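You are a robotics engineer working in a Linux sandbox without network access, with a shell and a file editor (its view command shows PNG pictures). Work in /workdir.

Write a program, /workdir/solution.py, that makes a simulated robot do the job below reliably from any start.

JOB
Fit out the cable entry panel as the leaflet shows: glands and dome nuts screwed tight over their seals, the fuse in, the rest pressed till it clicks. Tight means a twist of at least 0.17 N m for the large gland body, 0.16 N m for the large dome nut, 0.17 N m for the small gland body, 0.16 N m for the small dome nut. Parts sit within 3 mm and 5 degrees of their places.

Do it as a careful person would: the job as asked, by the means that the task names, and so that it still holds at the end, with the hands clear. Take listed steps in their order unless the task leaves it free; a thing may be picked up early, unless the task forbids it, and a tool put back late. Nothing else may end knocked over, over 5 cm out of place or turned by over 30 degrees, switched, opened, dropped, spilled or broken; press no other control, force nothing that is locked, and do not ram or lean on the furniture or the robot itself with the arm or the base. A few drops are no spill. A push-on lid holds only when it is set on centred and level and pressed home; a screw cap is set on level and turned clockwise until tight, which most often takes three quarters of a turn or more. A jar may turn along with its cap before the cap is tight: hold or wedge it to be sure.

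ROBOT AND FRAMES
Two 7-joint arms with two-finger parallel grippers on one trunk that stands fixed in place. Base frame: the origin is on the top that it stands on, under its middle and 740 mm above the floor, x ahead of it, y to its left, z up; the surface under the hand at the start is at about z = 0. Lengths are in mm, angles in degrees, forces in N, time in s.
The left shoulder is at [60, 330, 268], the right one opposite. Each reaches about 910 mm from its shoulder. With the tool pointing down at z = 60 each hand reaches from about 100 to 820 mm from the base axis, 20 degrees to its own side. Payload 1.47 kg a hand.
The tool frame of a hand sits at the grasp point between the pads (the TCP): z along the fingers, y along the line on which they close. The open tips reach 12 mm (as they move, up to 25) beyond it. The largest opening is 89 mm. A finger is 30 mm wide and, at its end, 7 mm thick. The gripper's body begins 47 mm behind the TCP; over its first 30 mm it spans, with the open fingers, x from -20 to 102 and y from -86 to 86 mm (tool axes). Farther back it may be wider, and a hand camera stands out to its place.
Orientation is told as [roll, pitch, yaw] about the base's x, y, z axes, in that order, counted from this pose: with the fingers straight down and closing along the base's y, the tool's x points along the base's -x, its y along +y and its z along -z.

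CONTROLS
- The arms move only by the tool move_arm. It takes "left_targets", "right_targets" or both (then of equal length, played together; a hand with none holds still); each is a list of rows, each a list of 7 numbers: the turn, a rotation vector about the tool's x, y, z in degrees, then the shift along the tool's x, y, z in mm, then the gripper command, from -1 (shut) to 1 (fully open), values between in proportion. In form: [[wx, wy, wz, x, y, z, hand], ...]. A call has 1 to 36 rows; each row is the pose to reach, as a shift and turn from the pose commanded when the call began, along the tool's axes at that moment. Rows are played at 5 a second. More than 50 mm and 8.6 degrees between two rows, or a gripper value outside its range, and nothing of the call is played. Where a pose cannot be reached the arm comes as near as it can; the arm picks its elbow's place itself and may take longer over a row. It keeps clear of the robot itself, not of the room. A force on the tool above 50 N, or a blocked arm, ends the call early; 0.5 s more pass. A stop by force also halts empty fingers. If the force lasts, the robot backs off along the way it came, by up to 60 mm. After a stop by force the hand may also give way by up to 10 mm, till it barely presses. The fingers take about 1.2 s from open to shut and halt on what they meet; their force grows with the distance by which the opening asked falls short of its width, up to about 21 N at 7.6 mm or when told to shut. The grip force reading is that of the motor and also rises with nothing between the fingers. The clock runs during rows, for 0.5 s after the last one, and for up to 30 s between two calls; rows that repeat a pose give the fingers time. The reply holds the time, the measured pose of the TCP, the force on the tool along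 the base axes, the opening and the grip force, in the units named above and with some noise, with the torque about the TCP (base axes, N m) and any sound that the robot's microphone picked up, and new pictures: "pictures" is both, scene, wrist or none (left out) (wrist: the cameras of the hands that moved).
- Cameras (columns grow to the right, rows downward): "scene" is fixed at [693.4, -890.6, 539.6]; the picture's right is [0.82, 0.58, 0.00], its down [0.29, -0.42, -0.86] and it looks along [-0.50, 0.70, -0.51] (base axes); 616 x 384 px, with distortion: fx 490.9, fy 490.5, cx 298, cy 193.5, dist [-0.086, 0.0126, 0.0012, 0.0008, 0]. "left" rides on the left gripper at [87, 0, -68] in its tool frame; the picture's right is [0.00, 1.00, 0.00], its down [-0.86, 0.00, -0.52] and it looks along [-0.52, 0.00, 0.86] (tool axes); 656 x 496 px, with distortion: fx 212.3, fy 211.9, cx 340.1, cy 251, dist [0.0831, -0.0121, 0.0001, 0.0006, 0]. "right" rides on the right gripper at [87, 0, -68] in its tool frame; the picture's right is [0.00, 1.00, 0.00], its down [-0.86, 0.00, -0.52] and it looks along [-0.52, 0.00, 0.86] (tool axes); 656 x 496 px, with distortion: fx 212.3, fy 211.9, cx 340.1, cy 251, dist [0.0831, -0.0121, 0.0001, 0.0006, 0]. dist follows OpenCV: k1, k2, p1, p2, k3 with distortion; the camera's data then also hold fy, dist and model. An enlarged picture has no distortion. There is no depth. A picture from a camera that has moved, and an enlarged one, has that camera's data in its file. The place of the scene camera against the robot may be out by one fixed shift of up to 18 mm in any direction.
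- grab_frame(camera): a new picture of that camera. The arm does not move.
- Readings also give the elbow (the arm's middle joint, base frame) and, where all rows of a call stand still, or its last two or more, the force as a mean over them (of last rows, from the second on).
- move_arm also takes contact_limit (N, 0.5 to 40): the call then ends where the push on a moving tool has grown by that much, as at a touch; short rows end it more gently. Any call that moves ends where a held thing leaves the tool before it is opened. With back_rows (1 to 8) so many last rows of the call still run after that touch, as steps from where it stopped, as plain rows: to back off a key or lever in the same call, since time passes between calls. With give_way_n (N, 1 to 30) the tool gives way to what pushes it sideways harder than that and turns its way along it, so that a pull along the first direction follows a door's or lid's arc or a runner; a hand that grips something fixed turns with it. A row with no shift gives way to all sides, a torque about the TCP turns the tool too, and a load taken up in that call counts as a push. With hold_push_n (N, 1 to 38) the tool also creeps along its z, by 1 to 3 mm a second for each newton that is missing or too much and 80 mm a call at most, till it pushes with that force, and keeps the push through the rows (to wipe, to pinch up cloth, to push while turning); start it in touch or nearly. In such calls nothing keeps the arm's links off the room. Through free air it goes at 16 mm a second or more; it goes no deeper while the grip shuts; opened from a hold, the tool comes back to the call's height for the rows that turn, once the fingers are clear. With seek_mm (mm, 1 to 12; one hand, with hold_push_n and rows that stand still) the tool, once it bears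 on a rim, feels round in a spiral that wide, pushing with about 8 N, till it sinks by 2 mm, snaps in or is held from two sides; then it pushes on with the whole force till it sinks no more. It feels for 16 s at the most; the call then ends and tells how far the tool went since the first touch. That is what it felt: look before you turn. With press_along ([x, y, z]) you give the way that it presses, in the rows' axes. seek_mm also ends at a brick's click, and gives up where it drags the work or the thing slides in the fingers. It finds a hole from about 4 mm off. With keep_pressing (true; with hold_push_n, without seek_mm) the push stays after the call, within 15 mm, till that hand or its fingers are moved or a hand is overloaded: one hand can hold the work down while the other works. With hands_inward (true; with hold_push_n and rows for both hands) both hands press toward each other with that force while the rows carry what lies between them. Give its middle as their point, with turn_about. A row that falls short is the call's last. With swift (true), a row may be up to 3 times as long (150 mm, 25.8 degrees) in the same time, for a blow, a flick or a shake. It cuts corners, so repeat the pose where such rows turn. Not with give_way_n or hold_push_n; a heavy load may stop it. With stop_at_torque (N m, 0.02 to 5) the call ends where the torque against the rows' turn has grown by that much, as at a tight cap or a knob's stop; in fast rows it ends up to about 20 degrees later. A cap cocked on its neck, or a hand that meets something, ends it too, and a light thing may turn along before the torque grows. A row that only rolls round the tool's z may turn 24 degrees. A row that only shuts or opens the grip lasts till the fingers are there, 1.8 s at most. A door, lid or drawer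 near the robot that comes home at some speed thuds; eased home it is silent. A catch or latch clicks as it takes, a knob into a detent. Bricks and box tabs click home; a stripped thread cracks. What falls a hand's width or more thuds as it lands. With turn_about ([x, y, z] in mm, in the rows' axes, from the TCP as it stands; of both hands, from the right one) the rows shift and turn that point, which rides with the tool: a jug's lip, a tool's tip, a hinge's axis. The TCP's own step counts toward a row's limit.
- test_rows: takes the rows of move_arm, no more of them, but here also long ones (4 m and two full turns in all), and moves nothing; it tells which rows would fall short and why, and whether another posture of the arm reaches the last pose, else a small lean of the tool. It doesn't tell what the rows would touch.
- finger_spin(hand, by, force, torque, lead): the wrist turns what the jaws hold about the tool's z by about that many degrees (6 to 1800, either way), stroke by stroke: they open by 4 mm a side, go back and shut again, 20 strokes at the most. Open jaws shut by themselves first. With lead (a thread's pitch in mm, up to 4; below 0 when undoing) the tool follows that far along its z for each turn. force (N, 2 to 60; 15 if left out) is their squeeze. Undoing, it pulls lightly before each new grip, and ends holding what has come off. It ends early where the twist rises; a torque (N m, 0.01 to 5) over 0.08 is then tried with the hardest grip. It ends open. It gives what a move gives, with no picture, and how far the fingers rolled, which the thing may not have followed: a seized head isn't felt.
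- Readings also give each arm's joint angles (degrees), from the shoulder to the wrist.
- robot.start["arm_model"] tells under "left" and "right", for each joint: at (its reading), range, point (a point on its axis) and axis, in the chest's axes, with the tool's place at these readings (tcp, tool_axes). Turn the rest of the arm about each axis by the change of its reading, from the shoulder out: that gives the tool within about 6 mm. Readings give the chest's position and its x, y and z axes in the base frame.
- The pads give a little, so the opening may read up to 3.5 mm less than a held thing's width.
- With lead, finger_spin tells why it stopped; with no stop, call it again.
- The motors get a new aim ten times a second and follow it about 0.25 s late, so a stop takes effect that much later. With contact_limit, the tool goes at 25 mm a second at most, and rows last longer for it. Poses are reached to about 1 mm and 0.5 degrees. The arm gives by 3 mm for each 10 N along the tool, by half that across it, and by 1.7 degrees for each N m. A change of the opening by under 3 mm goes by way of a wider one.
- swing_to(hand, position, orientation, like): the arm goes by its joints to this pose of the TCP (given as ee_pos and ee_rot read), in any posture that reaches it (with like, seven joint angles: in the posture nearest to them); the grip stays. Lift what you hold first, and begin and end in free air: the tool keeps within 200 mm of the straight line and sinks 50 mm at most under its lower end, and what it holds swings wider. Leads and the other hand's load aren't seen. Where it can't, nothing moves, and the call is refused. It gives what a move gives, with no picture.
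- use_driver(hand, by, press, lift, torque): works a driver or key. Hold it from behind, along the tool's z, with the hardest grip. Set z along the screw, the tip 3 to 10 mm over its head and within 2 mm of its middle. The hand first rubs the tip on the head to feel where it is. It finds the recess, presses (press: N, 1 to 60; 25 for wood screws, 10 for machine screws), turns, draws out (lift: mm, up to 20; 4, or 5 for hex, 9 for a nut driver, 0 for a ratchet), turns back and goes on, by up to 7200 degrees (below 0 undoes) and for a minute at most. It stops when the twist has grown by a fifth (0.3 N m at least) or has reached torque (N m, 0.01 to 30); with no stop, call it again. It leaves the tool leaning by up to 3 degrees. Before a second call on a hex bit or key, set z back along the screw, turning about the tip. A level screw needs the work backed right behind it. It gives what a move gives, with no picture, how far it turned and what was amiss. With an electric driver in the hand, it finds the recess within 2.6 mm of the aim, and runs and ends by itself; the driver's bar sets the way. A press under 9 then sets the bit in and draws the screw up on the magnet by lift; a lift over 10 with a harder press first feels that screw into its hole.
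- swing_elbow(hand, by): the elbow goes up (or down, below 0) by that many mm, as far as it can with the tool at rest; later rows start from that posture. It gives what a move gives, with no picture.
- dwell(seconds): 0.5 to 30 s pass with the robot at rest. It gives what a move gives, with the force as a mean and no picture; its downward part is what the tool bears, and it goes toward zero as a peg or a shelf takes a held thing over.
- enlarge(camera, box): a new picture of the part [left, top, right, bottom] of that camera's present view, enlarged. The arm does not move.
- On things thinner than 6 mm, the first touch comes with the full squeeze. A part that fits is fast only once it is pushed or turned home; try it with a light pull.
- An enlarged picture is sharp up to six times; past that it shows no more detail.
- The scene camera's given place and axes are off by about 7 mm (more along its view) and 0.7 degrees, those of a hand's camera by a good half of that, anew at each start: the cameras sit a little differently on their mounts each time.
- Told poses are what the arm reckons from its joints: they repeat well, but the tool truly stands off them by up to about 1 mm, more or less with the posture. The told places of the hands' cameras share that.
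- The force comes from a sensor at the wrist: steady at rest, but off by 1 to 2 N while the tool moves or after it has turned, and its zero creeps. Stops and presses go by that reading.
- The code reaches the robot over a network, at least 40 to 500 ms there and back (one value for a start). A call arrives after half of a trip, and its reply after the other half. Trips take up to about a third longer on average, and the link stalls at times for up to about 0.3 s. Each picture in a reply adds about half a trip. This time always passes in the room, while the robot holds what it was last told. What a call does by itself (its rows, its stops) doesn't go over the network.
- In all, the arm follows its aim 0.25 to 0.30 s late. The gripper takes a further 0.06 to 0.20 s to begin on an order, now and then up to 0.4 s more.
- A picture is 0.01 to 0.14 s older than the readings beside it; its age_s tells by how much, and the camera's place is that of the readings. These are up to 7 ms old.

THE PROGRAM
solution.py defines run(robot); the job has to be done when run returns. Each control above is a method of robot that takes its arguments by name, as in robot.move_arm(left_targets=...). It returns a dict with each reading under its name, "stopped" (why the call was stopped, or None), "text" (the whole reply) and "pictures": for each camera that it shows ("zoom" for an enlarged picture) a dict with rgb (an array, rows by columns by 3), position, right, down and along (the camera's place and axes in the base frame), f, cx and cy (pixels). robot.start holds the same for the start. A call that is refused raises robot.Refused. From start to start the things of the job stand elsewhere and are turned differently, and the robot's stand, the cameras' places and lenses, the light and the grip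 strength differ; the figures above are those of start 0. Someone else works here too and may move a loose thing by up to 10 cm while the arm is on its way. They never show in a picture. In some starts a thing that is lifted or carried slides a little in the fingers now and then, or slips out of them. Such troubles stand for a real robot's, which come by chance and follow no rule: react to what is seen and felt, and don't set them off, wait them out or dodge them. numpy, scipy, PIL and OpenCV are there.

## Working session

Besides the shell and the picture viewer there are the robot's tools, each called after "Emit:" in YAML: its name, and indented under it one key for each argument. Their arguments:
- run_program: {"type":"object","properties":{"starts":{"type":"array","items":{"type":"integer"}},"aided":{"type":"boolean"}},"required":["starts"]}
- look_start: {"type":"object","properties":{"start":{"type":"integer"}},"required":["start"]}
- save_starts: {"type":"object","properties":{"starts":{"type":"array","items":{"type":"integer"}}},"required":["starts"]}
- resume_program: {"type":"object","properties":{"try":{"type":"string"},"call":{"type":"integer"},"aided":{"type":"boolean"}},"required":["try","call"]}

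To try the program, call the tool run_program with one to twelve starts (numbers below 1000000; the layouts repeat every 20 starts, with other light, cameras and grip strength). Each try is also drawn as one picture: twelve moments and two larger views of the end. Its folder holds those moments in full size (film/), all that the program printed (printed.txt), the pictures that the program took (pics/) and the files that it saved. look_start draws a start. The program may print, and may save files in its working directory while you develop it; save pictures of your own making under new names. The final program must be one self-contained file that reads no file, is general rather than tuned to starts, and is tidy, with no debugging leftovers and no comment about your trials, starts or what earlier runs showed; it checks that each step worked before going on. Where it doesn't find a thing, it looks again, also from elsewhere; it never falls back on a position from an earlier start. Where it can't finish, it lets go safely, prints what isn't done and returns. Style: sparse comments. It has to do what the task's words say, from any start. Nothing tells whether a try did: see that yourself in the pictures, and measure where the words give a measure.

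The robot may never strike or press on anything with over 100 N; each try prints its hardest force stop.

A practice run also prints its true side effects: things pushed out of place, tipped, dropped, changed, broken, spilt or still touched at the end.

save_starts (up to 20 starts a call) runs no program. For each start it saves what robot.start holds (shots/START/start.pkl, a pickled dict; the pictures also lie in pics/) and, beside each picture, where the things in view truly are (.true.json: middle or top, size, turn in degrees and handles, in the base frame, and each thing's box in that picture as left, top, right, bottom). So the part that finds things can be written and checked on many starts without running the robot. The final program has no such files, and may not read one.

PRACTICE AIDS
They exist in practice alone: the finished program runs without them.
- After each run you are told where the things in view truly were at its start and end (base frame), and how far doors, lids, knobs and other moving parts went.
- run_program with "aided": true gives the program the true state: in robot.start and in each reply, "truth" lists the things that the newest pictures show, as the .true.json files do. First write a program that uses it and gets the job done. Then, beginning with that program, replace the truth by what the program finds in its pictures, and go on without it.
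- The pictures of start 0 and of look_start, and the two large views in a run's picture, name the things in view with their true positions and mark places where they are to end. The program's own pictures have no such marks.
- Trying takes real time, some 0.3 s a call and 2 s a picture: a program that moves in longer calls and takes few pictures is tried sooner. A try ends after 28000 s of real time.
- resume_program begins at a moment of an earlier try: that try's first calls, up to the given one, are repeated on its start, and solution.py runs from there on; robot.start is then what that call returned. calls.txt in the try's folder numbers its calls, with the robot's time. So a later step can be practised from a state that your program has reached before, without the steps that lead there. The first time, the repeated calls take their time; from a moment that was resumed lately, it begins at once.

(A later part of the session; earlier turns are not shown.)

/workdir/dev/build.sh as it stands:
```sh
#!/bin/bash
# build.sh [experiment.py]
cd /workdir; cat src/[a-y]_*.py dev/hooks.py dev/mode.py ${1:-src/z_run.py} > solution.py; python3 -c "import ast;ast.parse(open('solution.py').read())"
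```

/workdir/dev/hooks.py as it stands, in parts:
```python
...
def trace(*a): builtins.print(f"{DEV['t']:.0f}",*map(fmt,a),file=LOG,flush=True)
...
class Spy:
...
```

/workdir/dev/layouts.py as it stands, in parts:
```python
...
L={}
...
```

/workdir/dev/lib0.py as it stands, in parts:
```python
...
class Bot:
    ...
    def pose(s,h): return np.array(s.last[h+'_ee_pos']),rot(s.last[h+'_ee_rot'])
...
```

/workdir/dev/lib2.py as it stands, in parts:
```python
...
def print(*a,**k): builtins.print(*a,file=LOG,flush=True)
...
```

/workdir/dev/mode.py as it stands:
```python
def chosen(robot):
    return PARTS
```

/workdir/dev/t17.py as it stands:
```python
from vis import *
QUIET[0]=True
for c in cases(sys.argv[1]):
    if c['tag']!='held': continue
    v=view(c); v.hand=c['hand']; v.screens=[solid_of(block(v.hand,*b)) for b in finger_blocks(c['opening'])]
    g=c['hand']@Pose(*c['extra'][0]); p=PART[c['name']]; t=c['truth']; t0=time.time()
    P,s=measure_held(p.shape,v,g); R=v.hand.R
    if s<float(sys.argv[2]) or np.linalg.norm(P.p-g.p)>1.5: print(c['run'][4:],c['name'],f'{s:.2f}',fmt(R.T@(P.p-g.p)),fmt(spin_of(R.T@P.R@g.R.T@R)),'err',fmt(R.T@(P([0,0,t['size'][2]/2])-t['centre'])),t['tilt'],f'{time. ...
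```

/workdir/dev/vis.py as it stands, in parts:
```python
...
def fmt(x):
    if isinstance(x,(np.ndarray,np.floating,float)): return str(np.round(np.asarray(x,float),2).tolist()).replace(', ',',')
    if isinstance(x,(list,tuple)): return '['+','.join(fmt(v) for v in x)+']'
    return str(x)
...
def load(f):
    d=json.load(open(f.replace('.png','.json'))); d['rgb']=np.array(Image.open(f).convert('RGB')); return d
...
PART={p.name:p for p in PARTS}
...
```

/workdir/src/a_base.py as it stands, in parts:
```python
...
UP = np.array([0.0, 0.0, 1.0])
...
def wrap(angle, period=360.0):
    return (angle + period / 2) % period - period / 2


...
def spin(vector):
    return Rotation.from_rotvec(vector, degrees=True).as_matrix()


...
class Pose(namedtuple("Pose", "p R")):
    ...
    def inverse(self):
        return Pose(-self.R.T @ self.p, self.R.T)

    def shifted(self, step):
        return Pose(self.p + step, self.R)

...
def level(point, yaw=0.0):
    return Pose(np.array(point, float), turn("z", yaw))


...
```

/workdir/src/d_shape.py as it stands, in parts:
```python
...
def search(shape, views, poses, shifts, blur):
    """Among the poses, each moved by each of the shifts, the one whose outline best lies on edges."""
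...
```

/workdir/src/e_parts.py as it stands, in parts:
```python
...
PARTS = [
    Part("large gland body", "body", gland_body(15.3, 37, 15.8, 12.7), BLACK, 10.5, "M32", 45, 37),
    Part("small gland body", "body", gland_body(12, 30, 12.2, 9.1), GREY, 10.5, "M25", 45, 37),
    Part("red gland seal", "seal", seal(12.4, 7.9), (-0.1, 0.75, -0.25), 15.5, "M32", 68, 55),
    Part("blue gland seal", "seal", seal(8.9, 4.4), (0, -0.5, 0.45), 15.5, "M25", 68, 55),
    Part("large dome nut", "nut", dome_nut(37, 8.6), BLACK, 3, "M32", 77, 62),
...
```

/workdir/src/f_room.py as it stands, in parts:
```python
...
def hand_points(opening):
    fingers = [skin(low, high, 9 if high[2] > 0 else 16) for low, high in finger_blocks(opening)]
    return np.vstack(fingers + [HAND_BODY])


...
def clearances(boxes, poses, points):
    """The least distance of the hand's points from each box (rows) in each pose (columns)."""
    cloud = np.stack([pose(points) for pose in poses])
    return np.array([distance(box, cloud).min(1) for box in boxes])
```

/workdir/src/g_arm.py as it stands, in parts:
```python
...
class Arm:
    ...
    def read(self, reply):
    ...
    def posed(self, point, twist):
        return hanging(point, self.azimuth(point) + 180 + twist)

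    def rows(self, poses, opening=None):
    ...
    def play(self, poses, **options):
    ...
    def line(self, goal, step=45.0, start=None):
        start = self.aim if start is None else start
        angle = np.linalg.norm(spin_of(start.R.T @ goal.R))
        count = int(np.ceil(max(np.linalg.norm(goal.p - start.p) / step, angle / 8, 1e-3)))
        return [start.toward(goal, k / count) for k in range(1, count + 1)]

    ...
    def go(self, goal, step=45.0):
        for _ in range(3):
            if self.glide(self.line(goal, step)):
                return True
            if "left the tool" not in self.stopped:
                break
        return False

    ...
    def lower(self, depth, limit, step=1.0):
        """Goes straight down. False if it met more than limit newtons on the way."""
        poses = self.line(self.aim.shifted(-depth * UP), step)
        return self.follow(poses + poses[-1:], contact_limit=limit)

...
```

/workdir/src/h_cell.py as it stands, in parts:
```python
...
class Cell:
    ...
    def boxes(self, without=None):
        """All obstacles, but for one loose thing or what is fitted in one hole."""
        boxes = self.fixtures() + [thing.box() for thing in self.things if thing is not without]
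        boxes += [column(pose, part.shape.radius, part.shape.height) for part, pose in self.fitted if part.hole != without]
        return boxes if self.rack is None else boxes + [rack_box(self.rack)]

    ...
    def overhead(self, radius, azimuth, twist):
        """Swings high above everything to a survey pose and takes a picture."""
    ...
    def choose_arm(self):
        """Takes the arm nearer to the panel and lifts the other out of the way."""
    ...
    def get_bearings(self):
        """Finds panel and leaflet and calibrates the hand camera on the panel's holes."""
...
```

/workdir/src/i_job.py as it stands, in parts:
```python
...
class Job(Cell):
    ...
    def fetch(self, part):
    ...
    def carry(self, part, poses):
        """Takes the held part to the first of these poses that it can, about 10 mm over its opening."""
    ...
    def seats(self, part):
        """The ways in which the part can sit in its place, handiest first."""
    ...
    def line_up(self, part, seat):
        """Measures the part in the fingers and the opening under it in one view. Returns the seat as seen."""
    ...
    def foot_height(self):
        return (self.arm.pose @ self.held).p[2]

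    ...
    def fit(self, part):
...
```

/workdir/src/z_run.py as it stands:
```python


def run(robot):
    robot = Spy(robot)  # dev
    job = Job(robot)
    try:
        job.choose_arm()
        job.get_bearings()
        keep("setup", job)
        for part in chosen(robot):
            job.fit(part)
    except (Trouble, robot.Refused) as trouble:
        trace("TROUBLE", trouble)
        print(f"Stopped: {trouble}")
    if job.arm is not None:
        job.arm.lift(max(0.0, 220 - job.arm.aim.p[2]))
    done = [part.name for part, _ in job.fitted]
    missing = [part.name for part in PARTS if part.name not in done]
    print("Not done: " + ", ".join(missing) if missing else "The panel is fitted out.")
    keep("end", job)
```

```bash
cd /workdir; for s in 101 105 108 111; do echo "--- $s"; grep -v '   move' runs/020_start$s/log.txt | tail -12 | cut -c1-220; done
```

```text
--- 101
278  socket 0.72 [0.44,0.29,0.0] [0.74,0.16,-8.0]
283  inserted 0.92 []
300  sought 0.12 [] [-0.27,0.21,5.12]
306  inspect 0.71 <[354.67,261.32,67.16] y-164.7 t0.0> proud 5.16 TRUTH e[0.67,0.32,0.66] foot67.0 yaw-164.0 eyaw-0.7 tilt0
317  inspect 0.72 <[354.72,261.35,66.02] y18.2 t0.0> proud 4.02 TRUTH e[0.72,0.35,0.52] foot65.0 yaw-103.0 eyaw1.2 tilt0
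328  inspect 0.7 <[354.6,261.23,64.75] y18.4 t0.0> proud 2.75 TRUTH e[0.6,0.23,0.25] foot64.0 yaw-43.0 eyaw1.4 tilt0
339  inspect 0.71 <[354.67,261.3,63.66] y16.8 t0.0> proud 1.66 TRUTH e[0.67,0.3,1.16] foot63.0 yaw18.0 eyaw-1.2 tilt0
352  inspect 0.72 <[354.68,261.38,62.56] y61.2 t0.0> proud 0.56 TRUTH e[0.68,0.38,1.06] foot62.0 yaw122.0 eyaw-0.8 tilt0
362 ===== small dome nut
362   way to [360.09,309.74,125.0] 0.0 at 125.0
366  examine [446.9,303.88,0.0] small dome nut 0.8 TRUTH e[-0.2,0.07,0.52] foot0.0 yaw-108.0 eyaw-0.1 tilt0
366 TROUBLE the small dome nut is out of reach
--- 105
581  inspect 0.61 <[284.23,157.0,25.71] y37.4 t0.0> proud 0.71 TRUTH e[0.23,0.0,0.71] foot25.0 yaw-124.0 eyaw0.0 tilt0
583 ===== mains inlet
583   way to [122.74,202.74,135.0] 0.0 at 135.0
588  examine [142.64,162.38,0.0] mains inlet 0.69 TRUTH e[0.56,0.42,-0.77] foot0.0 yaw-129.0 eyaw0.0 tilt0
590    test: left hand would fall short: row 6, 7 (row 6: the arm would meet the robot's body; short by 31.0 mm and 0.0 degrees; another posture of the arm reaches
590    test: left hand would fall short: row 6, 7 (row 6: the arm would meet the robot's body; short by 31.0 mm and 0.0 degrees; another posture of the arm reaches
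590    test: left hand would fall short: row 7, 8 (row 7: the arm would meet the robot's body; short by 31.0 mm and 0.0 degrees; another posture of the arm reaches
590    test: left hand would fall short: row 7, 8 (row 7: the arm would meet the robot's body; short by 31.0 mm and 0.0 degrees; another posture of the arm reaches
590    test: left hand would fall short: row 9, 10 (row 9: the arm would meet the robot's body; short by 30.0 mm and 0.0 degrees; another posture of the arm reache
590    test: left hand would fall short: row 9, 10 (row 9: the arm would meet the robot's body; short by 30.0 mm and 0.0 degrees; another posture of the arm reache
590   no way to [150.56,170.42,63.21] 21.46 6
590 TROUBLE the mains inlet is out of reach
--- 108
230    test: right hand would fall short: row 17, 18 (row 17: the arm would meet the robot's body; short by 33.0 mm and 6.0 degrees; no clear posture reaches the l
230    test: right hand would fall short: row 17, 18, 19 (row 17: the arm would meet the robot's body; short by 4.0 mm and 11.0 degrees; no clear posture reaches t
230    test: right hand would fall short: row 17, 18, 19 (row 17: the arm would meet the robot's body; short by 4.0 mm and 10.0 degrees; no clear posture reaches t
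230   no way to [66.54,-186.22,66.62] 155.98 6
230    test: right hand would fall short: row 8, 9, 10, 11, 12, 13 (row 8: joint 4, 7 at its end (1 is at the shoulder); short by 9.0 mm and 9.0 degrees; no clear 
230    test: right hand would fall short: row 8, 9, 10, 11, 12, 13 (row 8: the arm would meet the robot's body; short by 10.0 mm and 9.0 degrees; no clear posture 
230    test: right hand would fall short: row 8, 9, 10, 11, 12, 13, 14 (row 8: the arm would meet the robot's body; short by 8.0 mm and 7.0 degrees; no clear postu
230    test: right hand would fall short: row 10, 11, 12, 13, 14 (row 10: the arm would meet the robot's body; short by 10.0 mm and 9.0 degrees; no clear posture r
230    test: right hand would fall short: row 8, 9, 10, 11, 12, 13, 14, 15, 16 (row 8: the arm would meet the robot's body; short by 8.0 mm and 7.0 degrees; no cle
230    test: right hand would fall short: row 10, 11, 12, 13, 14, 15, 16 (row 10: the arm would meet the robot's body; short by 11.0 mm and 9.0 degrees; no clear p
230   no way to [66.54,-186.22,66.62] -164.02 6
230 TROUBLE the small gland body is out of reach
--- 111
62    test: right hand would fall short: row 6 (row 6: joint 2, 4 at its end (1 is at the shoulder); short by 14.0 mm and 0.0 degrees; another posture of the arm 
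62    test: right hand would fall short: row 9 (row 9: joint 2, 4 at its end (1 is at the shoulder); short by 14.0 mm and 0.0 degrees; another posture of the arm 
62    test: right hand would fall short: row 8 (row 8: joint 2, 4 at its end (1 is at the shoulder); short by 14.0 mm and 0.0 degrees; another posture of the arm 
62   no way to [119.94,-170.82,66.12] 119.92 6
62    test: right hand would fall short: row 14 (row 14: joint 2, 4 at its end (1 is at the shoulder); short by 14.0 mm and 0.0 degrees; another posture of the ar
62    test: right hand would fall short: row 14 (row 14: joint 2, 4 at its end (1 is at the shoulder); short by 14.0 mm and 0.0 degrees; another posture of the ar
62    test: right hand would fall short: row 15 (row 15: joint 2, 4 at its end (1 is at the shoulder); short by 8.0 mm and 0.0 degrees; another posture of the arm
62    test: right hand would fall short: row 15 (row 15: joint 2, 4 at its end (1 is at the shoulder); short by 8.0 mm and 0.0 degrees; another posture of the arm
62    test: right hand would fall short: row 16 (row 16: joint 2, 4 at its end (1 is at the shoulder); short by 8.0 mm and 0.0 degrees; another posture of the arm
62    test: right hand would fall short: row 16 (row 16: joint 2, 4 at its end (1 is at the shoulder); short by 8.0 mm and 0.0 degrees; another posture of the arm
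62   no way to [119.94,-170.82,66.12] -60.08 6
62 TROUBLE the large gland body is out of reach
```

```bash
cd /workdir && grep -h stock runs/020_start101/log.txt | cut -c1-500; for s in 108 111; do echo "--- $s"; grep -E 'no way|way to|examine|=====' runs/020_start$s/log.txt | tail -14 | cut -c1-120; grep 'test:' runs/020_start$s/log.txt | sed 's/.*(row [0-9]*: //' | cut -c1-45 | sort | uniq -c | sort -rn | head -5; done; grep '  move' runs/020_start111/log.txt | tail -3 | cut -c1-200; tail -30 runs/020_start111/calls.txt | cut -c1-200 | head -8
```

```text
46 stock 13 [[[218.0,-81.0],8],[[241.0,-48.0],3],[[265.0,-16.0],8],[[439.0,196.0],17],[[433.0,507.0],15],[[446.0,305.0],15],[[388.0,447.0],15],[[474.0,366.0],14],[[119.0,-88.0],14],[[49.0,80.0],13],[[136.0,-18.0],9],[[515.0,410.0],7],[[29.0,71.0],7]]
--- 108
224   no way to [66.54,-186.22,66.62] 105.98 6
224   no way to [66.54,-186.22,66.62] 125.98 6
230   no way to [66.54,-186.22,66.62] -104.02 6
230   no way to [66.54,-186.22,66.62] -84.02 6
230   no way to [66.54,-186.22,66.62] -44.02 6
230   no way to [66.54,-186.22,66.62] -24.02 6
230   no way to [66.54,-186.22,66.62] 15.98 6
230   no way to [66.54,-186.22,66.62] 35.98 6
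230   no way to [66.54,-186.22,66.62] 75.98 2
230   no way to [66.54,-186.22,66.62] 95.98 6
230   no way to [66.54,-186.22,66.62] 135.98 6
230   no way to [66.54,-186.22,66.62] -144.02 6
230   no way to [66.54,-186.22,66.62] 155.98 6
230   no way to [66.54,-186.22,66.62] -164.02 6
    126 joint 2, 4 at its end (1 is at the shoulder);
     23 joint 1, 7 at its end (1 is at the shoulder);
     21 joint 1, 2 at its end (1 is at the shoulder);
     16 the arm would meet the robot's body; short by
     13 joint 4, 7 at its end (1 is at the shoulder);
--- 111
40   way to [373.51,-177.54,135.0] 135.0 at 135.0
44 ===== large gland body
44   way to [442.74,134.95,175.0] 140.86 at 175.0
48  examine [357.46,117.75,0.0] large dome nut 0.85 TRUTH e[-0.3,0.7,0.36] foot0.0 yaw-58.0 eyaw0.0 tilt0
48   way to [196.48,-137.59,125.0] 150.12 at 174.9
52  examine [117.48,-174.03,0.0] large gland body 0.77 TRUTH e[-0.06,0.18,-0.36] foot0.0 yaw-29.0 eyaw-1.7 tilt0
55   no way to [119.94,-170.82,66.12] 139.92 6
55   no way to [119.94,-170.82,66.12] -40.08 6
58   no way to [119.94,-170.82,66.12] 129.92 6
58   no way to [119.94,-170.82,66.12] -50.08 6
58   no way to [119.94,-170.82,66.12] 149.92 6
58   no way to [119.94,-170.82,66.12] -30.08 6
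62   no way to [119.94,-170.82,66.12] 119.92 6
62   no way to [119.94,-170.82,66.12] -60.08 6
     48 joint 2, 4 at its end (1 is at the shoulder);
58    move 1  p[196.8,-137.7,125.4] e[0.28,-0.08,0.32] yaw24.7 F[0.4,0.4,0.2] M0.00 o50.8 q7 -164.4  
62    move 1  p[196.8,-137.7,125.4] e[0.28,-0.08,0.32] yaw24.7 F[0.3,0.0,0.3] M0.00 o53.3 q7 -164.4  
65    move 5  p[196.8,-138.5,219.8] e[0.28,-0.88,-0.2] yaw24.7 F[0.0,-0.2,-0.2] M-0.01 o53.3 q7 -161.9  
61 58.6 s test_rows
62 58.7 s test_rows
63 58.8 s test_rows
64 58.9 s test_rows
65 59.0 s test_rows
66 59.1 s test_rows
67 59.2 s test_rows
68 59.3 s test_rows
```

```bash
cd /workdir && python3 - <<'E'
import pickle,numpy as np
s=pickle.load(open('shots/11/start.pkl','rb'))
print(s['arm_model'])
E
```

```text
{'left': {'at': [31.71, 9.68, 9.49, 91.58, -1.64, 78.85, -138.69], 'range': [[-175.0, 175.0], [-116.0, 118.0], [-175.0, 175.0], [-3.0, 181.0], [-175.0, 175.0], [-95.0, 178.0], [-175.0, 175.0]], 'point': [[60.0, 330.0, 0.0], [60.0, 330.0, 0.0], [101.9, 304.1, 288.9], [140.8, 269.9, 280.2], [405.6, 39.5, 290.1], [405.6, 39.5, 290.1], [462.7, -10.7, 193.1]], 'axis': [[0.0, 0.0, -1.0], [0.5256, 0.8507, 0.0], [-0.1431, 0.0884, -0.9858], [0.6567, 0.7537, -0.0277], [-0.7363, 0.6486, 0.193], [0.6611, 0.7503, 0.0003], [-0.0005, 0.0, 1.0]], 'slides': [False, False, False, False, False, False, False], 'tcp': [462.8, -10.7, 43.3], 'tool_axes': [[-1.0, 0.0012, -0.0005], [0.0012, 1.0, 0.0], [0.0005, 0.0, -1.0]]}, 'right': {'at': [-69.64, -22.67, 43.35, 123.3, 15.94, 74.16, 146.99], 'range': [[-175.0, 175.0], [-116.0, 118.0], [-175.0, 175.0], [-3.0, 181.0], [-175.0, 175.0], [-95.0, 178.0], [-175.0, 175.0]], 'point': [[60.0, -330.0, 0.0], [60.0, -330.0, 0.0], [20.7, -224.1, 270.4], [66.7, -244.6, 285.1], [371.6, -417.5, 263.6], [371.6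, -417.5, 263.6], [435.4, -459.0, 166.6]], 'axis': [[0.0, 0.0, 1.0], [0.9375, 0.3479, 0.0], [-0.1341, 0.3614, 0.9227], [0.4615, 0.8468, -0.2646], [0.8066, -0.5247, -0.2723], [0.5452, 0.8383, -0.0004], [0.0004, -0.0008, -1.0]], 'slides': [False, False, False, False, False, False, False], 'tcp': [435.4, -459.1, 16.8], 'tool_axes': [[-1.0, 0.0004, -0.0004], [0.0004, 1.0, -0.0008], [0.0004, -0.0008, -1.0]]}}
```

```bash
cd /workdir/dev && cat > t18.py <<'E'
from vis import *
from layouts import L
class FA(Arm):
    def __init__(s,side):
        s.sign=1 if side=='left' else -1; s.shoulder=np.array([60.0,330.0*s.sign,0]); s.opening=30
    def wound(s): return 0
for r in range(100,112):
    S=pickle.load(open(f'/workdir/runs/020_start{r}/setup.pkl','rb')); lf=Pose(*S['leaflet']); t=L[r%20]['leaflet']
    print(r,fmt(lf.inverse()(t['centre'])),round(wrap(lf.yaw-t['yaw'],180),1),fmt(Pose(*S['panel']).p),t['size'])
S=pickle.load(open('/workdir/runs/020_start101/setup.pkl','rb'))
j=Job(None); j.arm=FA(S['side']); j.panel=Pose(*S['panel']); j.leaflet=Pose(*S['leaflet'])
part=PART['small dome nut']
for tw in range(-150,151,60):
    h=j.arm.posed(np.array([447,304,27.5]),tw); print(tw,clearances(j.boxes(),[h],hand_points(41))[:,0].round(0))
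side={s:('right' if s in(0,2,3,4,6,8,9,11,12,13,18,19) else 'left') for s in range(20)}
for s in range(20):
    sh=np.array([60,330*(1 if side[s]=='left' else -1)])
    print(s,[(n,t['centre'][:2],round(np.hypot(*(t['centre'][:2]-sh)))) for n,t in L[s].items() if np.hypot(*(t['centre'][:2]-sh))<235])
E
python3 t18.py; grep -E "leaflet" ../runs/020_start101/log.txt
```

```text
100 [0.44,95.95,133.0] -0.5 [291.15,-203.63,45.0] [420.0, 193.0, 265.0]
101 [-1.37,96.3,133.0] 0.4 [291.3,203.69,45.0] [420.0, 193.0, 265.0]
102 [0.03,96.65,133.0] 0.1 [327.26,-168.12,45.0] [420.0, 193.0, 265.0]
103 [-1.95,96.81,133.0] -0.7 [291.82,-202.75,45.0] [420.0, 193.0, 265.0]
104 [-0.01,96.22,133.0] -0.8 [291.34,-132.89,45.0] [420.0, 193.0, 265.0]
105 [-1.39,95.81,133.0] 0.2 [291.4,203.78,45.0] [420.0, 193.0, 265.0]
106 [-2.22,97.03,133.0] -0.2 [291.34,-203.42,45.0] [420.0, 193.0, 265.0]
107 [-0.35,96.72,133.0] 0.1 [290.73,203.75,45.0] [420.0, 193.0, 265.0]
108 [0.25,95.93,133.0] -0.0 [290.74,-203.79,45.0] [420.0, 193.0, 265.0]
109 [-1.25,94.9,133.0] -0.1 [326.89,-168.23,45.0] [420.0, 193.0, 265.0]
110 [1.28,95.43,133.0] -0.2 [291.2,133.26,45.0] [420.0, 193.0, 265.0]
111 [5.97,94.82,133.0] 0.7 [326.46,-168.16,45.0] [420.0, 193.0, 265.0]
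-150 [384. 350. 410. 222. 577. 300. 630.  22.   3.  -4.  12.  24. 200. 216.
 136. 410.]
-90 [419. 382. 444. 260. 574. 339. 631.   7. -11.  -4.   1.  -2. 229. 249.
 132. 402.]
-30 [424. 390. 449. 261. 615. 339. 670.   7. -14.  16.  14.  24. 244. 260.
 104. 371.]
30 [451. 414. 476. 261. 613. 339. 670.  22.   3.  -4.  12.  24. 264. 283.
 136. 410.]
90 [423. 389. 448. 260. 616. 339. 669.   7. -11.  -4.   1.  -2. 243. 258.
 139. 409.]
150 [424. 390. 449. 222. 615. 300. 670.   7. -14.  16.  14.  24. 244. 260.
 170. 431.]
0 [('large gland body', [21.0, -151.0], 183)]
1 []
2 []
3 [('small gland body', [30.0, -124.0], 208)]
4 []
5 [('mains inlet', [150.0, 170.0], 184)]
6 [('large gland body', [53.0, -131.0], 199)]
7 []
8 [('small gland body', [66.0, -186.0], 144)]
9 []
10 [('large gland body', [293.0, 322.0], 233)]
11 [('large gland body', [120.0, -171.0], 170)]
12 [('large gland body', [113.0, -120.0], 217)]
13 [('large gland body', [95.0, -197.0], 138)]
14 [('mains inlet', [24.0, 104.0], 229)]
15 []
16 [('white grommet', [104.0, 129.0], 206)]
17 [('mains inlet', [115.0, 134.0], 204)]
18 [('large gland body', [80.0, -140.0], 191)]
19 []
28 leaflet [477.91,43.3,-129.58] 0.8 0.73
```

```bash
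cd /workdir && python3 dev/t17.py '020_*' 0.5 | cut -c1-150; grep -h -c "left the tool" runs/020_*/log.txt | tr '\n' ' '; echo; awk '/===== large dome/{f=1} f' runs/020_start103/log.txt | cut -c1-250 | sed -n 12,48p
```

```text
start102 small gland body 0.83 [0.2,0.14,-3.61] [-0.1,-0.57,0.29] err [-0.11,0.54,-1.08] 1 0.2
start103 large dome nut 0.77 [-0.19,0.14,2.41] [-0.9,-0.62,0.04] err [0.38,0.49,-0.96] 1 0.3
start110 mains inlet 0.66 [1.35,-0.15,-1.13] [-0.46,0.11,0.37] err [0.74,-0.0,-0.51] 0 0.2
0 0 0 0 0 0 0 0 0 0 0 0 
382    move 1  p[231.4,-7.6,26.9] e[0.31,0.55,-0.22] yaw312.3 F[0.2,0.1,0.1] M0.00 o37.2 q7 -68.5  
382   way to [234.43,-139.84,112.82] 149.98 at 112.82
385    move 12  p[234.3,-139.6,112.7] e[-0.13,0.24,-0.12] yaw17.4 F[-1.3,0.9,-0.7] M0.02 o37.2 q7 -145.8  
385  in hand 0.76 [-0.18,0.15,2.41] [-0.9,-0.61,0.04] TRUTH e[-0.51,0.36,0.97] foot83.0 yaw18.0 eyaw-0.7 tilt1
385  socket 0.66 [0.31,-0.34,0.0] [-0.62,-0.38,-8.0]
388    move 2  p[234.0,-140.4,108.3] e[0.16,-0.5,0.06] yaw17.3 F[-1.4,0.7,-0.8] M0.03 o37.2 q7 -145.7  
392    move 16 {contact_limit:4.5} p[233.4,-140.4,96.6] e[-0.46,-0.42,2.86] yaw17.3 F[-0.2,0.0,0.3] M0.00 o37.2 q7 -145.5 stopped in row 14 d): the force on the tool changed by as much as was asked; the 
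392  inserted 1.37 []
397    move 2 {hold_push_n:8,seek_mm:2} p[233.4,-140.5,96.5] e[-0.46,-0.52,-0.14] yaw17.6 F[-0.2,0.6,0.4] M-0.01 o37.2 q7 -146.0 stopped in row 2 (): it sank and bears again, or is held from two sides; the com ['the right tool went since the first to
397  sought 1.26 [] [-0.5,-0.36,6.26]
398    move 3  p[233.8,-140.6,115.0] e[-0.04,-0.7,-0.24] yaw17.6 F[-0.2,0.1,-0.1] M-0.01 o37.2 q7 -145.6  
398  in hand 0.76 [0.05,0.07,0.02] [0.08,0.13,-0.06] TRUTH e[-1.15,0.19,1.24] foot85.0 yaw18.0 eyaw-0.4 tilt0
398  socket 0.69 [0.35,-0.25,0.0] [-0.58,-0.29,-8.0]
400    move 2  p[233.6,-139.2,108.7] e[-0.29,0.72,0.44] yaw17.6 F[-0.1,-0.1,0.0] M0.00 o37.2 q7 -145.4  
404    move 16 {contact_limit:4.5} p[233.4,-140.5,97.4] e[-0.34,-0.94,3.64] yaw17.5 F[-0.1,-0.2,-0.2] M0.00 o37.2 q7 -145.5 stopped in row 13 d): the force on the tool changed by as much as was asked; the 
404  inserted 2.15 []
410    move 2 {hold_push_n:8,seek_mm:3} p[234.0,-140.4,96.7] e[0.26,-0.84,-0.71] yaw17.6 F[-0.9,0.5,0.5] M0.00 o37.2 q7 -145.7 stopped in row 2 (): it sank and bears again, or is held from two sides; the com ['the right tool went since the first touc
410  sought 1.44 [] [-0.02,-0.41,6.44]
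411    move 3  p[233.8,-140.5,115.1] e[-0.09,-0.58,-0.16] yaw17.5 F[0.2,0.1,-0.4] M-0.01 o37.2 q7 -145.3  
411  in hand 0.76 [0.17,-0.03,0.18] [-0.19,-0.05,-0.11] TRUTH e[-0.27,0.14,1.17] foot85.0 yaw18.0 eyaw-0.3 tilt0
411  socket 0.64 [0.59,-0.14,0.0] [-0.35,-0.18,-8.0]
413    move 2  p[234.0,-139.5,108.4] e[-0.27,0.13,-0.03] yaw17.0 F[-0.1,0.0,-0.2] M0.00 o37.2 q7 -144.7  
417    move 16 {contact_limit:4.5} p[234.1,-140.0,96.8] e[-0.04,-0.44,2.87] yaw17.0 F[-0.1,-0.6,0.2] M-0.01 o37.2 q7 -144.7 stopped in row 14 d): the force on the tool changed by as much as was asked; the 
417  inserted 1.37 []
422    move 2 {hold_push_n:8,seek_mm:4} p[233.9,-140.1,96.7] e[-0.24,-0.54,-0.13] yaw17.0 F[0.6,-0.6,0.5] M0.02 o37.2 q7 -144.4 stopped in row 2 (): it sank and bears again, or is held from two sides; the com ['the right tool went since the first tou
422  sought 1.27 [] [-0.14,-0.34,6.27]
423    move 3  p[233.8,-139.0,115.5] e[-0.47,0.63,0.07] yaw17.0 F[0.1,-0.1,-0.1] M0.00 o37.2 q7 -144.6  
423  in hand 0.75 [0.33,0.0,0.28] [-0.03,0.25,-0.06] TRUTH e[-0.6,0.52,1.3] foot85.0 yaw17.0 eyaw0.2 tilt0
423  socket 0.64 [0.55,0.02,0.0] [-0.39,-0.01,-8.0]
425    move 2  p[234.9,-140.0,108.8] e[0.46,-0.61,0.08] yaw17.4 F[0.0,0.0,-0.2] M0.00 o37.2 q7 -144.9  
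429    move 16 {contact_limit:4.5} p[234.2,-140.1,96.8] e[-0.47,-0.41,2.58] yaw17.5 F[-0.7,-0.2,0.2] M0.01 o37.2 q7 -144.7 stopped in row 14 d): the force on the tool changed by as much as was asked; the 
429  inserted 1.09 []
435    move 2 {hold_push_n:8,seek_mm:5} p[234.0,-140.2,96.8] e[-0.67,-0.51,0.03] yaw17.0 F[0.4,0.4,0.2] M0.00 o37.2 q7 -144.3 stopped in row 2 (): it sank and bears again, or is held from two sides; the com ['the right tool went since the first touch
435  sought 1.09 [] [-0.31,-0.75,6.09]
436    move 3  p[234.3,-139.3,116.0] e[-0.14,0.09,0.28] yaw17.5 F[0.1,0.1,-0.3] M0.00 o37.2 q7 -145.1  
436 SETBACK large dome nut it does not go into its place
436   way to [230.77,-8.76,68.72] -60.22 at 116.0
```

```bash
cd /workdir && awk '/===== large dome/{f=1} f' runs/020_start109/log.txt | cut -c1-230 | sed -n 14,34p; echo; grep -n -B6 -A3 "50 N\|above" runs/020_start103/log.txt | cut -c1-230 | head -40; echo; awk '/===== fuse cap/{f=1} f' runs/020_start104/log.txt | cut -c1-230 | sed -n 12,34p
```

```text
547    move 24  p[270.1,-104.8,112.6] e[0.23,0.37,-0.26] yaw16.8 F[-2.3,-0.5,1.9] M0.00 o37.2 q7 -136.6  
547  in hand 0.73 [-0.2,-0.28,-0.23] [-0.07,0.12,-0.07] TRUTH e[0.08,-0.12,1.47] foot85.0 yaw137.0 eyaw-0.2 tilt0
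547  socket 0.54 [0.47,0.15,0.0] [0.47,0.3,-8.0]
549    move 2  p[270.1,-105.1,105.6] e[0.09,-0.45,-0.03] yaw16.7 F[-2.4,-0.5,1.9] M0.01 o37.2 q7 -136.8  
553    move 16 {contact_limit:4.5} p[269.3,-105.0,94.1] e[-0.73,-0.28,2.97] yaw16.7 F[-0.9,-1.4,0.7] M-0.01 o37.2 q7 -136.5 stopped in row 13 d): the force on the tool changed by as much as was asked; the 
553  inserted 1.47 []
570    move 2 {hold_push_n:8,seek_mm:2} p[268.8,-105.2,93.7] e[-1.23,-0.48,-0.42] yaw16.5 F[-2.1,8.1,5.4] M0.02 o37.2 q7 -135.9  ['the right tool went since the first touch: [-0.5, -0.3, -0.3]']
570  sought 1.07 [] [-0.91,-0.52,6.07]
572    move 3  p[267.9,-109.6,108.7] e[-2.11,-4.95,-3.93] yaw17.5 F[0.2,0.2,-0.3] M0.00 o37.2 q7 -137.2  
572  in hand 0.75 [-0.26,0.01,-0.37] [-0.27,0.52,-0.09] TRUTH e[0.32,-0.05,1.94] foot81.0 yaw138.0 eyaw-0.4 tilt1
572  socket 0.59 [0.74,0.03,0.0] [0.74,0.18,-8.0]
574    move 2  p[270.4,-104.5,105.1] e[0.61,0.31,-0.16] yaw17.0 F[0.2,0.0,-0.1] M0.01 o37.2 q7 -136.9  
578    move 16 {contact_limit:4.5} p[269.6,-105.2,93.7] e[-0.5,-0.54,2.94] yaw17.1 F[-0.4,-0.2,0.4] M0.02 o37.2 q7 -137.1 stopped in row 13 d): the force on the tool changed by as much as was asked; the 
578  inserted 1.44 []
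584    move 2 {hold_push_n:8,seek_mm:3} p[269.5,-105.3,93.6] e[-0.6,-0.64,-0.14] yaw16.4 F[-0.3,0.7,0.2] M-0.01 o37.2 q7 -136.7 stopped in row 2 (): it sank and bears again, or is held from two sides; the com ['the right tool went
584  sought 1.34 [] [-0.32,-0.3,6.34]
585    move 3  p[269.6,-104.5,112.9] e[-0.19,0.31,0.64] yaw16.9 F[0.1,0.0,-0.1] M0.01 o37.2 q7 -136.6  
585  in hand 0.69 [0.23,0.06,0.31] [0.12,-0.37,-0.05] TRUTH e[0.83,0.19,1.83] foot86.0 yaw137.0 eyaw0.1 tilt0
585  socket 0.58 [0.66,0.1,0.0] [0.66,0.24,-8.0]
587    move 2  p[270.2,-105.4,105.3] e[0.09,-0.65,-0.29] yaw16.9 F[0.0,-0.1,-0.1] M0.00 o37.2 q7 -136.9  
591    move 16 {contact_limit:4.5} p[269.7,-105.0,93.6] e[-0.46,0.08,2.51] yaw16.9 F[-0.5,-0.3,0.1] M0.01 o37.2 q7 -137.2 stopped in row 13 d): the force on the tool changed by as much as was asked; the 

301-531  socket 0.64 [0.59,-0.06,0.0] [-0.34,-0.1,-8.0]
302-533    move 2  p[233.6,-140.0,105.2] e[-0.33,-0.16,-0.48] yaw17.4 F[0.1,-0.1,-0.1] M-0.01 o37.2 q7 -149.5  
303-536    move 16 {contact_limit:4.5} p[233.6,-140.5,94.4] e[-0.16,-0.58,3.22] yaw17.4 F[-0.3,-1.1,-2.0] M0.01 o37.2 q7 -149.5 stopped in row 12 d): the force on the tool changed by as much as was asked; the 
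304-536  inserted 1.73 []
305-554    move 2 {hold_push_n:8,seek_mm:4} p[233.8,-140.8,93.5] e[0.04,-0.88,-0.88] yaw13.6 F[-1.5,7.7,3.9] M-0.02 o37.2 q7 -146.5  ['the right tool went since the first touch: [0.2, -0.4, -0.8]']
306-554  sought 0.83 [] [-0.36,-0.6,5.83]
307:556    move 3  p[232.2,-140.8,96.4] e[-1.73,-0.96,-16.28] yaw15.8 F[-0.2,0.4,-1.1] M-0.02 o37.2 q7 -147.1 stopped in row 3 (): the force on the tool passed its limit at 50 N (the reading 
308-556  in hand 0.62 [1.15,-0.05,0.93] [-0.4,1.21,0.23] TRUTH e[-2.38,-0.29,2.3] foot67.0 yaw-44.0 eyaw-0.3 tilt0
309-556  socket 0.77 [0.55,-0.3,0.0] [-0.39,-0.33,-8.0]
310-558    move 2  p[232.7,-139.9,106.1] e[-1.66,-0.24,-0.54] yaw18.9 F[0.0,0.5,-0.2] M0.00 o37.2 q7 -147.9  
--
682-1212    move 13 {contact_limit:8} p[302.6,-245.2,84.6] e[0.22,-0.1,1.9] yaw139.3 F[-0.6,-0.9,-1.4] M0.00 o16.1 q7 49.1 stopped in row 13 d): the force on the tool changed by as much as was asked; the ['heard: snap']
683-1212  inserted 0.4 [snap]
684-1213    move 1  p[302.9,-245.0,85.4] e[0.52,0.1,0.77] yaw139.3 F[0.0,-0.2,-0.1] M0.00 o25.9 q7 49.1  ['heard: pop']
685-1215    move 3  p[302.7,-245.2,109.3] e[-0.0,0.32,1.77] yaw139.4 F[0.0,-0.1,-0.2] M-0.01 o25.9 q7 47.8  
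686-1215  inspect 0.71 <[302.91,-245.26,57.39] y19.2 t0.0> proud 1.39 TRUTH e[-0.09,0.74,0.39] foot57.0 yaw-1.0 eyaw-0.0 tilt0
687-1217    move 1  p[302.5,-245.1,109.0] e[-0.2,0.26,0.59] yaw139.4 F[-0.1,-0.1,0.0] M0.00 o4.3 q7 47.9  
688:1221    move 21 {contact_limit:10} p[303.8,-245.7,95.8] e[1.1,-0.34,6.93] yaw139.4 F[-0.1,0.1,0.1] M0.00 o4.3 q7 47.8 stopped in row 17 d): the force on the tool passed its limit at 50 N (the readin ['heard: snap']
689-1221  pressed 1.93 [snap,pop,snap]
690-1223    move 2  p[304.6,-245.7,107.8] e[1.9,-0.18,0.27] yaw139.4 F[-0.1,0.0,0.1] M0.00 o4.3 q7 47.8  
691-1223  inspect 0.65 <[302.73,-245.48,55.42] y19.2 t0.0> proud -0.58 TRUTH e[-0.27,0.52,-0.58] foot56.0 yaw-3.0 eyaw-0.0 tilt0

750    move 1  p[397.1,-303.5,28.5] e[-0.16,-0.06,0.05] yaw59.8 F[-0.2,0.0,-0.1] M0.00 o16.1 q7 121.7  
750   way to [302.64,-175.44,101.36] -119.98 at 101.36
753    move 8  p[302.6,-175.6,101.6] e[-0.04,-0.16,0.24] yaw92.4 F[0.2,-0.3,-0.2] M0.02 o16.1 q7 139.1  
753  in hand 0.79 [-0.06,-0.02,0.04] [-0.0,-0.89,-0.0] TRUTH e[-0.31,-0.58,0.19] foot73.0 yaw-18.0 eyaw-0.0 tilt0
753  socket 0.88 [-0.18,0.36,0.0] [0.05,-0.27,-20.0]
754    move 2  p[302.8,-175.4,94.0] e[0.15,-0.08,-0.41] yaw92.4 F[0.2,-0.1,0.0] M0.03 o16.1 q7 139.7  
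758    move 13 {contact_limit:8} p[302.8,-175.3,86.0] e[0.13,0.03,3.09] yaw92.4 F[-0.3,-0.3,1.2] M0.00 o16.1 q7 139.6 stopped in row 13 d): the force on the tool changed by as much as was asked; the 
758  inserted 1.6 []
759    move 1  p[302.8,-175.3,85.9] e[0.13,0.03,-0.12] yaw92.4 F[0.2,-0.1,0.4] M0.00 o25.9 q7 139.6  
760    move 3  p[302.9,-175.5,107.5] e[0.22,0.09,-0.03] yaw92.4 F[0.4,0.4,-0.1] M-0.02 o25.9 q7 139.6  
760  inspect 0.72 <[302.79,-175.6,57.33] y32.5 t0.0> proud 1.33 TRUTH e[-0.21,-0.6,0.33] foot57.0 yaw-18.0 eyaw0.0 tilt0
762    move 1  p[302.9,-175.5,107.4] e[0.11,0.04,-0.11] yaw92.4 F[0.3,0.3,0.2] M-0.01 o4.1 q7 139.5  
766    move 20 {contact_limit:10} p[303.3,-174.8,94.5] e[0.51,0.74,5.63] yaw92.4 F[0.2,-0.3,0.7] M0.00 o3.1 q7 139.5 stopped in row 19 d): the force on the tool changed by as much as was asked; the ['heard: snap, pop']
766  pressed 0.63 [snap,pop]
767    move 2  p[302.8,-175.5,107.5] e[0.12,0.09,-0.03] yaw92.4 F[-0.4,0.0,0.0] M0.00 o4.1 q7 139.9  
767  inspect 0.76 <[302.67,-175.61,55.53] y32.5 t0.0> proud -0.47 TRUTH e[-0.33,-0.61,-0.47] foot56.0 yaw-18.0 eyaw0.0 tilt0
768    move 1  p[302.9,-175.5,107.4] e[0.16,0.04,-0.11] yaw92.4 F[-0.3,-0.2,-0.3] M0.00 o4.1 q7 139.9  
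773    move 20 {contact_limit:18} p[303.7,-175.0,94.3] e[0.96,0.54,5.43] yaw92.4 F[-3.9,-1.2,12.9] M0.00 o1.9 q7 139.7  
773  pressed 0.43 [snap,pop]
775    move 3  p[302.6,-176.4,107.5] e[-0.08,-0.81,-0.03] yaw92.4 F[0.0,0.1,0.0] M0.00 o4.1 q7 140.1  
775  inspect 0.68 <[302.65,-175.62,54.61] y32.5 t0.0> proud -1.39 TRUTH e[-0.35,0.38,-1.39] foot56.0 yaw-18.0 eyaw0.0 tilt0
776    move 1  p[302.5,-176.3,107.5] e[-0.16,-0.44,-0.02] yaw92.4 F[-0.1,0.0,0.0] M0.01 o4.1 q7 140.1  
780    move 20 {contact_limit:28} p[303.5,-175.1,94.2] e[0.84,0.76,5.33] yaw92.4 F[-3.1,-3.2,13.0] M0.00 o2.4 q7 140.1  
```

```bash
cd /workdir && cat > dev/snaps.py <<'E'
import re,sys,glob
for f in sorted(glob.glob(f'/workdir/runs/{sys.argv[1]}/log.txt')):
    cur=None; out={}
    for l in open(f):
        m=re.match(r'\d+ ===== (.*)',l)
        if m: cur=m.group(1); out.setdefault(cur,[]); on=False; continue
        if cur not in('green indicator','mains inlet','fuse holder','white grommet','fuse cap'): continue
        if 'in hand' in l: on=True
        if not on: continue
        m=re.search(r'move \d+ (\{.*?\})? +p.*? F(\[.*?\]) M\S+ o(\S+)',l)
        h=re.search(r"heard: ([a-z, ]+)",l)
        if m and (m.group(1) or h):
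            o=m.group(1) or ''; k='seek' if 'seek' in o else 'hold' if 'hold' in o else 'L'+re.search(r':([\d.]+)',o).group(1) if o else 'mv'
            out[cur].append(k+('!' if 'stopped' in l else '')+('50N' if '50 N' in l else '')+(f"({h.group(1)})" if h else '')+('' if 'stopped' in l and k!='seek' else m.group(2)))
        m=re.search(r'(inserted|sought|proud) (\S+)',l)
        if m: out[cur].append(m.group(1)[0]+m.group(2))
    for k,v in out.items():
        if v: print(f.split('/')[-2][9:],k.split()[-1],' '.join(v))
E
python3 dev/snaps.py '0[12][90]_*' | sort -k2,2 -s | cut -c1-200
```

```text
6 cap L8! i2.01 p2.19 L10!(snap) p0.47
100 cap L8! i1.44 p1.08 L10!(snap) p0.32
102 cap L8[-1.5,-0.2,5.1] i0.73 p0.56 L10!(snap) p-0.21
103 cap L8!(snap) i0.4 mv(pop)[0.0,-0.2,-0.1] p1.39 L10!50N(snap) p-0.58
104 cap L8! i1.6 p1.33 L10!(snap, pop) p-0.47 L18[-3.9,-1.2,12.9] p-1.39 L28[-3.1,-3.2,13.0] p-0.36
106 cap L8! i1.22 p1.07 L10!(snap) p0.2
107 cap L8! i1.63 p1.28 L10!(snap) p0.82
110 cap L8! i1.49 p1.73 L10!(snap) p0.22
10 grommet L8! i1.63 p1.9 L10!(snap) p0.87
12 grommet L8(snap)[-1.2,-1.7,5.8] i0.77 p0.88
6 grommet L8! i6.14 seek!(snap)[1.3,-0.2,0.7] s0.34 p1.03
100 grommet L8!(snap) i0.62 p1.08
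102 grommet L8! i5.72 seek!(snap)[0.7,0.2,0.5] s0.42 p1.0
103 grommet L8(snap)[-2.0,-2.0,3.7] i0.31 p-0.43
104 grommet L8(snap)[-2.3,-1.5,6.1] i0.29 p0.36
106 grommet L8! i5.15 seek!(snap)[0.2,0.8,0.6] s-0.24 p0.71
107 grommet L8(snap)[-2.6,2.0,5.8] i0.46 p1.16
110 grommet L8(snap)[-1.5,1.8,6.3] i0.69 p0.44
10 holder L8! i18.73 seek!(snap)[0.7,-0.1,0.5] s-0.26 p0.1
12 holder L8(snap)[2.1,-0.6,4.2] i0.2 p0.58
6 holder L8! i19.2 seek!(snap)[-0.2,0.1,0.6] s-0.6 p0.25
100 holder L8!(snap) i0.0 p0.71
102 holder L8! i17.69 seek!(snap)[-0.8,-0.4,0.0] s-0.11 p0.62
103 holder L8! i18.16 seek!(snap)[1.0,0.5,0.5] s-0.03 p0.18
104 holder L8!(snap) i0.36 p0.27
106 holder L8! i18.34 seek!(snap)[0.3,0.7,0.3] s-0.26 p0.45
107 holder L8(snap)[-1.8,2.0,5.1] i0.8 p0.67
110 holder L8!(snap) i0.44 p0.2
10 indicator L8!(snap) i0.19 p0.49
12 indicator L8!(snap) i0.81 p1.02
2 indicator L8(snap)[-1.8,3.4,4.8] i0.4 p-0.18
3 indicator L8! i19.79 seek!(snap)[0.2,0.1,0.2] s0.79 p0.73
5 indicator L8(snap)[0.6,0.4,4.5] i0.48 p1.73 L10! p1.16
6 indicator L8(snap)[-1.8,4.6,5.1] i-0.17 p0.81
100 indicator L8(snap)[-0.5,-4.4,5.4] i0.32 p1.32
102 indicator L8(snap)[-1.0,-0.4,3.3] i-0.11 p-0.76
103 indicator L8! i19.38 seek!(snap)[0.3,0.0,0.3] s0.78 p1.26
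104 indicator L8(snap)[-1.5,-1.4,4.1] i0.2 p0.64
105 indicator L8(snap)[-1.9,-1.3,3.6] i-0.22 p0.71
106 indicator L8! i18.78 seek!(snap)[0.4,0.4,0.7] s0.38 p-0.27
107 indicator L8(snap)[0.2,0.5,3.6] i0.52 p1.09
110 indicator L8(snap)[-2.2,1.0,5.2] i0.31 p1.1
10 inlet L8! i16.47 seek!(snap)[0.9,-0.5,0.6] s0.48 p1.43
12 inlet L8!(snap) i1.59 p1.34
2 inlet L8!(snap) i1.94 p1.59 L10[0.0,-0.1,0.2] p1.55 L18[0.2,0.0,0.3] p1.9 L28[0.0,-0.2,0.2] p1.61
3 inlet L8! i15.1 seek!(snap)[-0.2,0.2,0.4] s1.5 p1.02
6 inlet L8!(snap) i1.09 p1.53 L10[-0.1,-0.2,0.0] p1.53 L18[-0.4,0.0,0.1] p1.19
100 inlet L8(snap)[-1.5,-1.3,3.4] i-0.19 p0.61
102 inlet L8(snap)[-1.8,-1.1,3.3] i-0.09 p-0.37
103 inlet L8!(snap) i-0.26 p0.2
104 inlet L8! i13.84 seek!(snap)[0.3,0.2,0.0] s-0.75 p-0.07
106 inlet L8[-0.5,-0.7,2.8] i0.1 mv(snap)[0.1,-0.1,0.3] p-0.31
107 inlet L8(snap)[-1.8,2.2,6.0] i0.45 p-0.54
110 inlet L8(snap)[-1.9,1.6,4.6] i0.28 p0.36
```

```bash
cd /workdir && cat > dev/x1.py <<'E'


def run(robot):
    robot = Spy(robot); job = Job(robot); job.choose_arm(); job.get_bearings(); arm = job.arm
    def ok(poses):
        poses = poses[::-1][::len(poses) // 24 + 1][::-1]
        t = robot.r.test_rows(**{f"{arm.side}_targets": arm.rows(poses, 45)})["text"]
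        return 'Y' if 'fall short' not in t else 'b' if "robot's body" in t else 'j', t
    for az in (-88, -60):
        job.overhead(260, az, 0)
        arm.go(arm.posed(np.r_[arm.aim.p[:2], 150], 0))
        trace('AZ', az, arm.joints)
        for by in (0, -120, -120):
            if by:
                r = robot.swing_elbow(hand=arm.side, by=by); arm.read(r); trace('elbow', r[arm.side + '_elbow'], arm.joints, arm.pose.p - arm.aim.p)
            for r in (110, 138, 165, 190):
                row = []
                for lean in ((0, 12, 22, 32) if not by else (0,)):
                    s = ''
                    for tw in (-90, -60, -30, 0, 30, 60, 90):
                        p = arm.shoulder + level([0, 0, 30], arm.sign * az)([r, 0, 0])
                        h = arm.posed(p, tw); h = Pose(h.p, spin(lean * np.cross(UP, h.R[:, 0])) @ h.R)
                        mid = h.shifted(100 * UP)
                        c, t = ok(arm.line(mid) + arm.line(h, start=mid)); s += c
                        if r == 138 and lean == 0 and tw == 0: trace(t[:500])
                    row.append(f'{lean}:{s}')
                trace('r', r, ' '.join(row))
        r = robot.swing_elbow(hand=arm.side, by=400); arm.read(r); trace('elbow', r[arm.side + '_elbow'], arm.joints)
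    job.fit(PARTS[8]); job.fit(PARTS[10])
    part = PARTS[11]; job.fetch(part)
    seat = job.carry(part, job.seats(part)); seat = job.line_up(part, seat); hand = seat @ job.held.inverse()
    def note(tag): trace('X', tag, 'foot', job.foot_height(), 'F', arm.force - rest, 'M', arm.moment - m0, 'o', arm.opening, arm.sounds); arm.sounds.clear()
    for rep in range(2):
        arm.go(hand.shifted(10 * UP)); arm.play([arm.aim] * 3); rest, m0 = arm.force, arm.moment
        arm.lower(7, 8); note('near')
        for k in range(9):
            arm.play([arm.aim.shifted(-1.1 * UP)] * 4); note('down')
        for k in range(12):
            arm.play([arm.aim.shifted(1.1 * UP)] * 4); note('up')
    for rep in range(2):
        arm.go(hand.shifted(10 * UP)); arm.play([arm.aim] * 3); rest, m0 = arm.force, arm.moment
        arm.lower(8, 8); note('near')
        for f in (4, 6, 8, 10, 12, 15, 18, 22, 10, 4):
            arm.play([arm.aim] * 5, hold_push_n=f); note(f'hold{f}')
        for k in range(5):
            arm.play([arm.aim.shifted(1.1 * UP)] * 4); note('up')
E
dev/build.sh dev/x1.py
```

```text
(no output)
```

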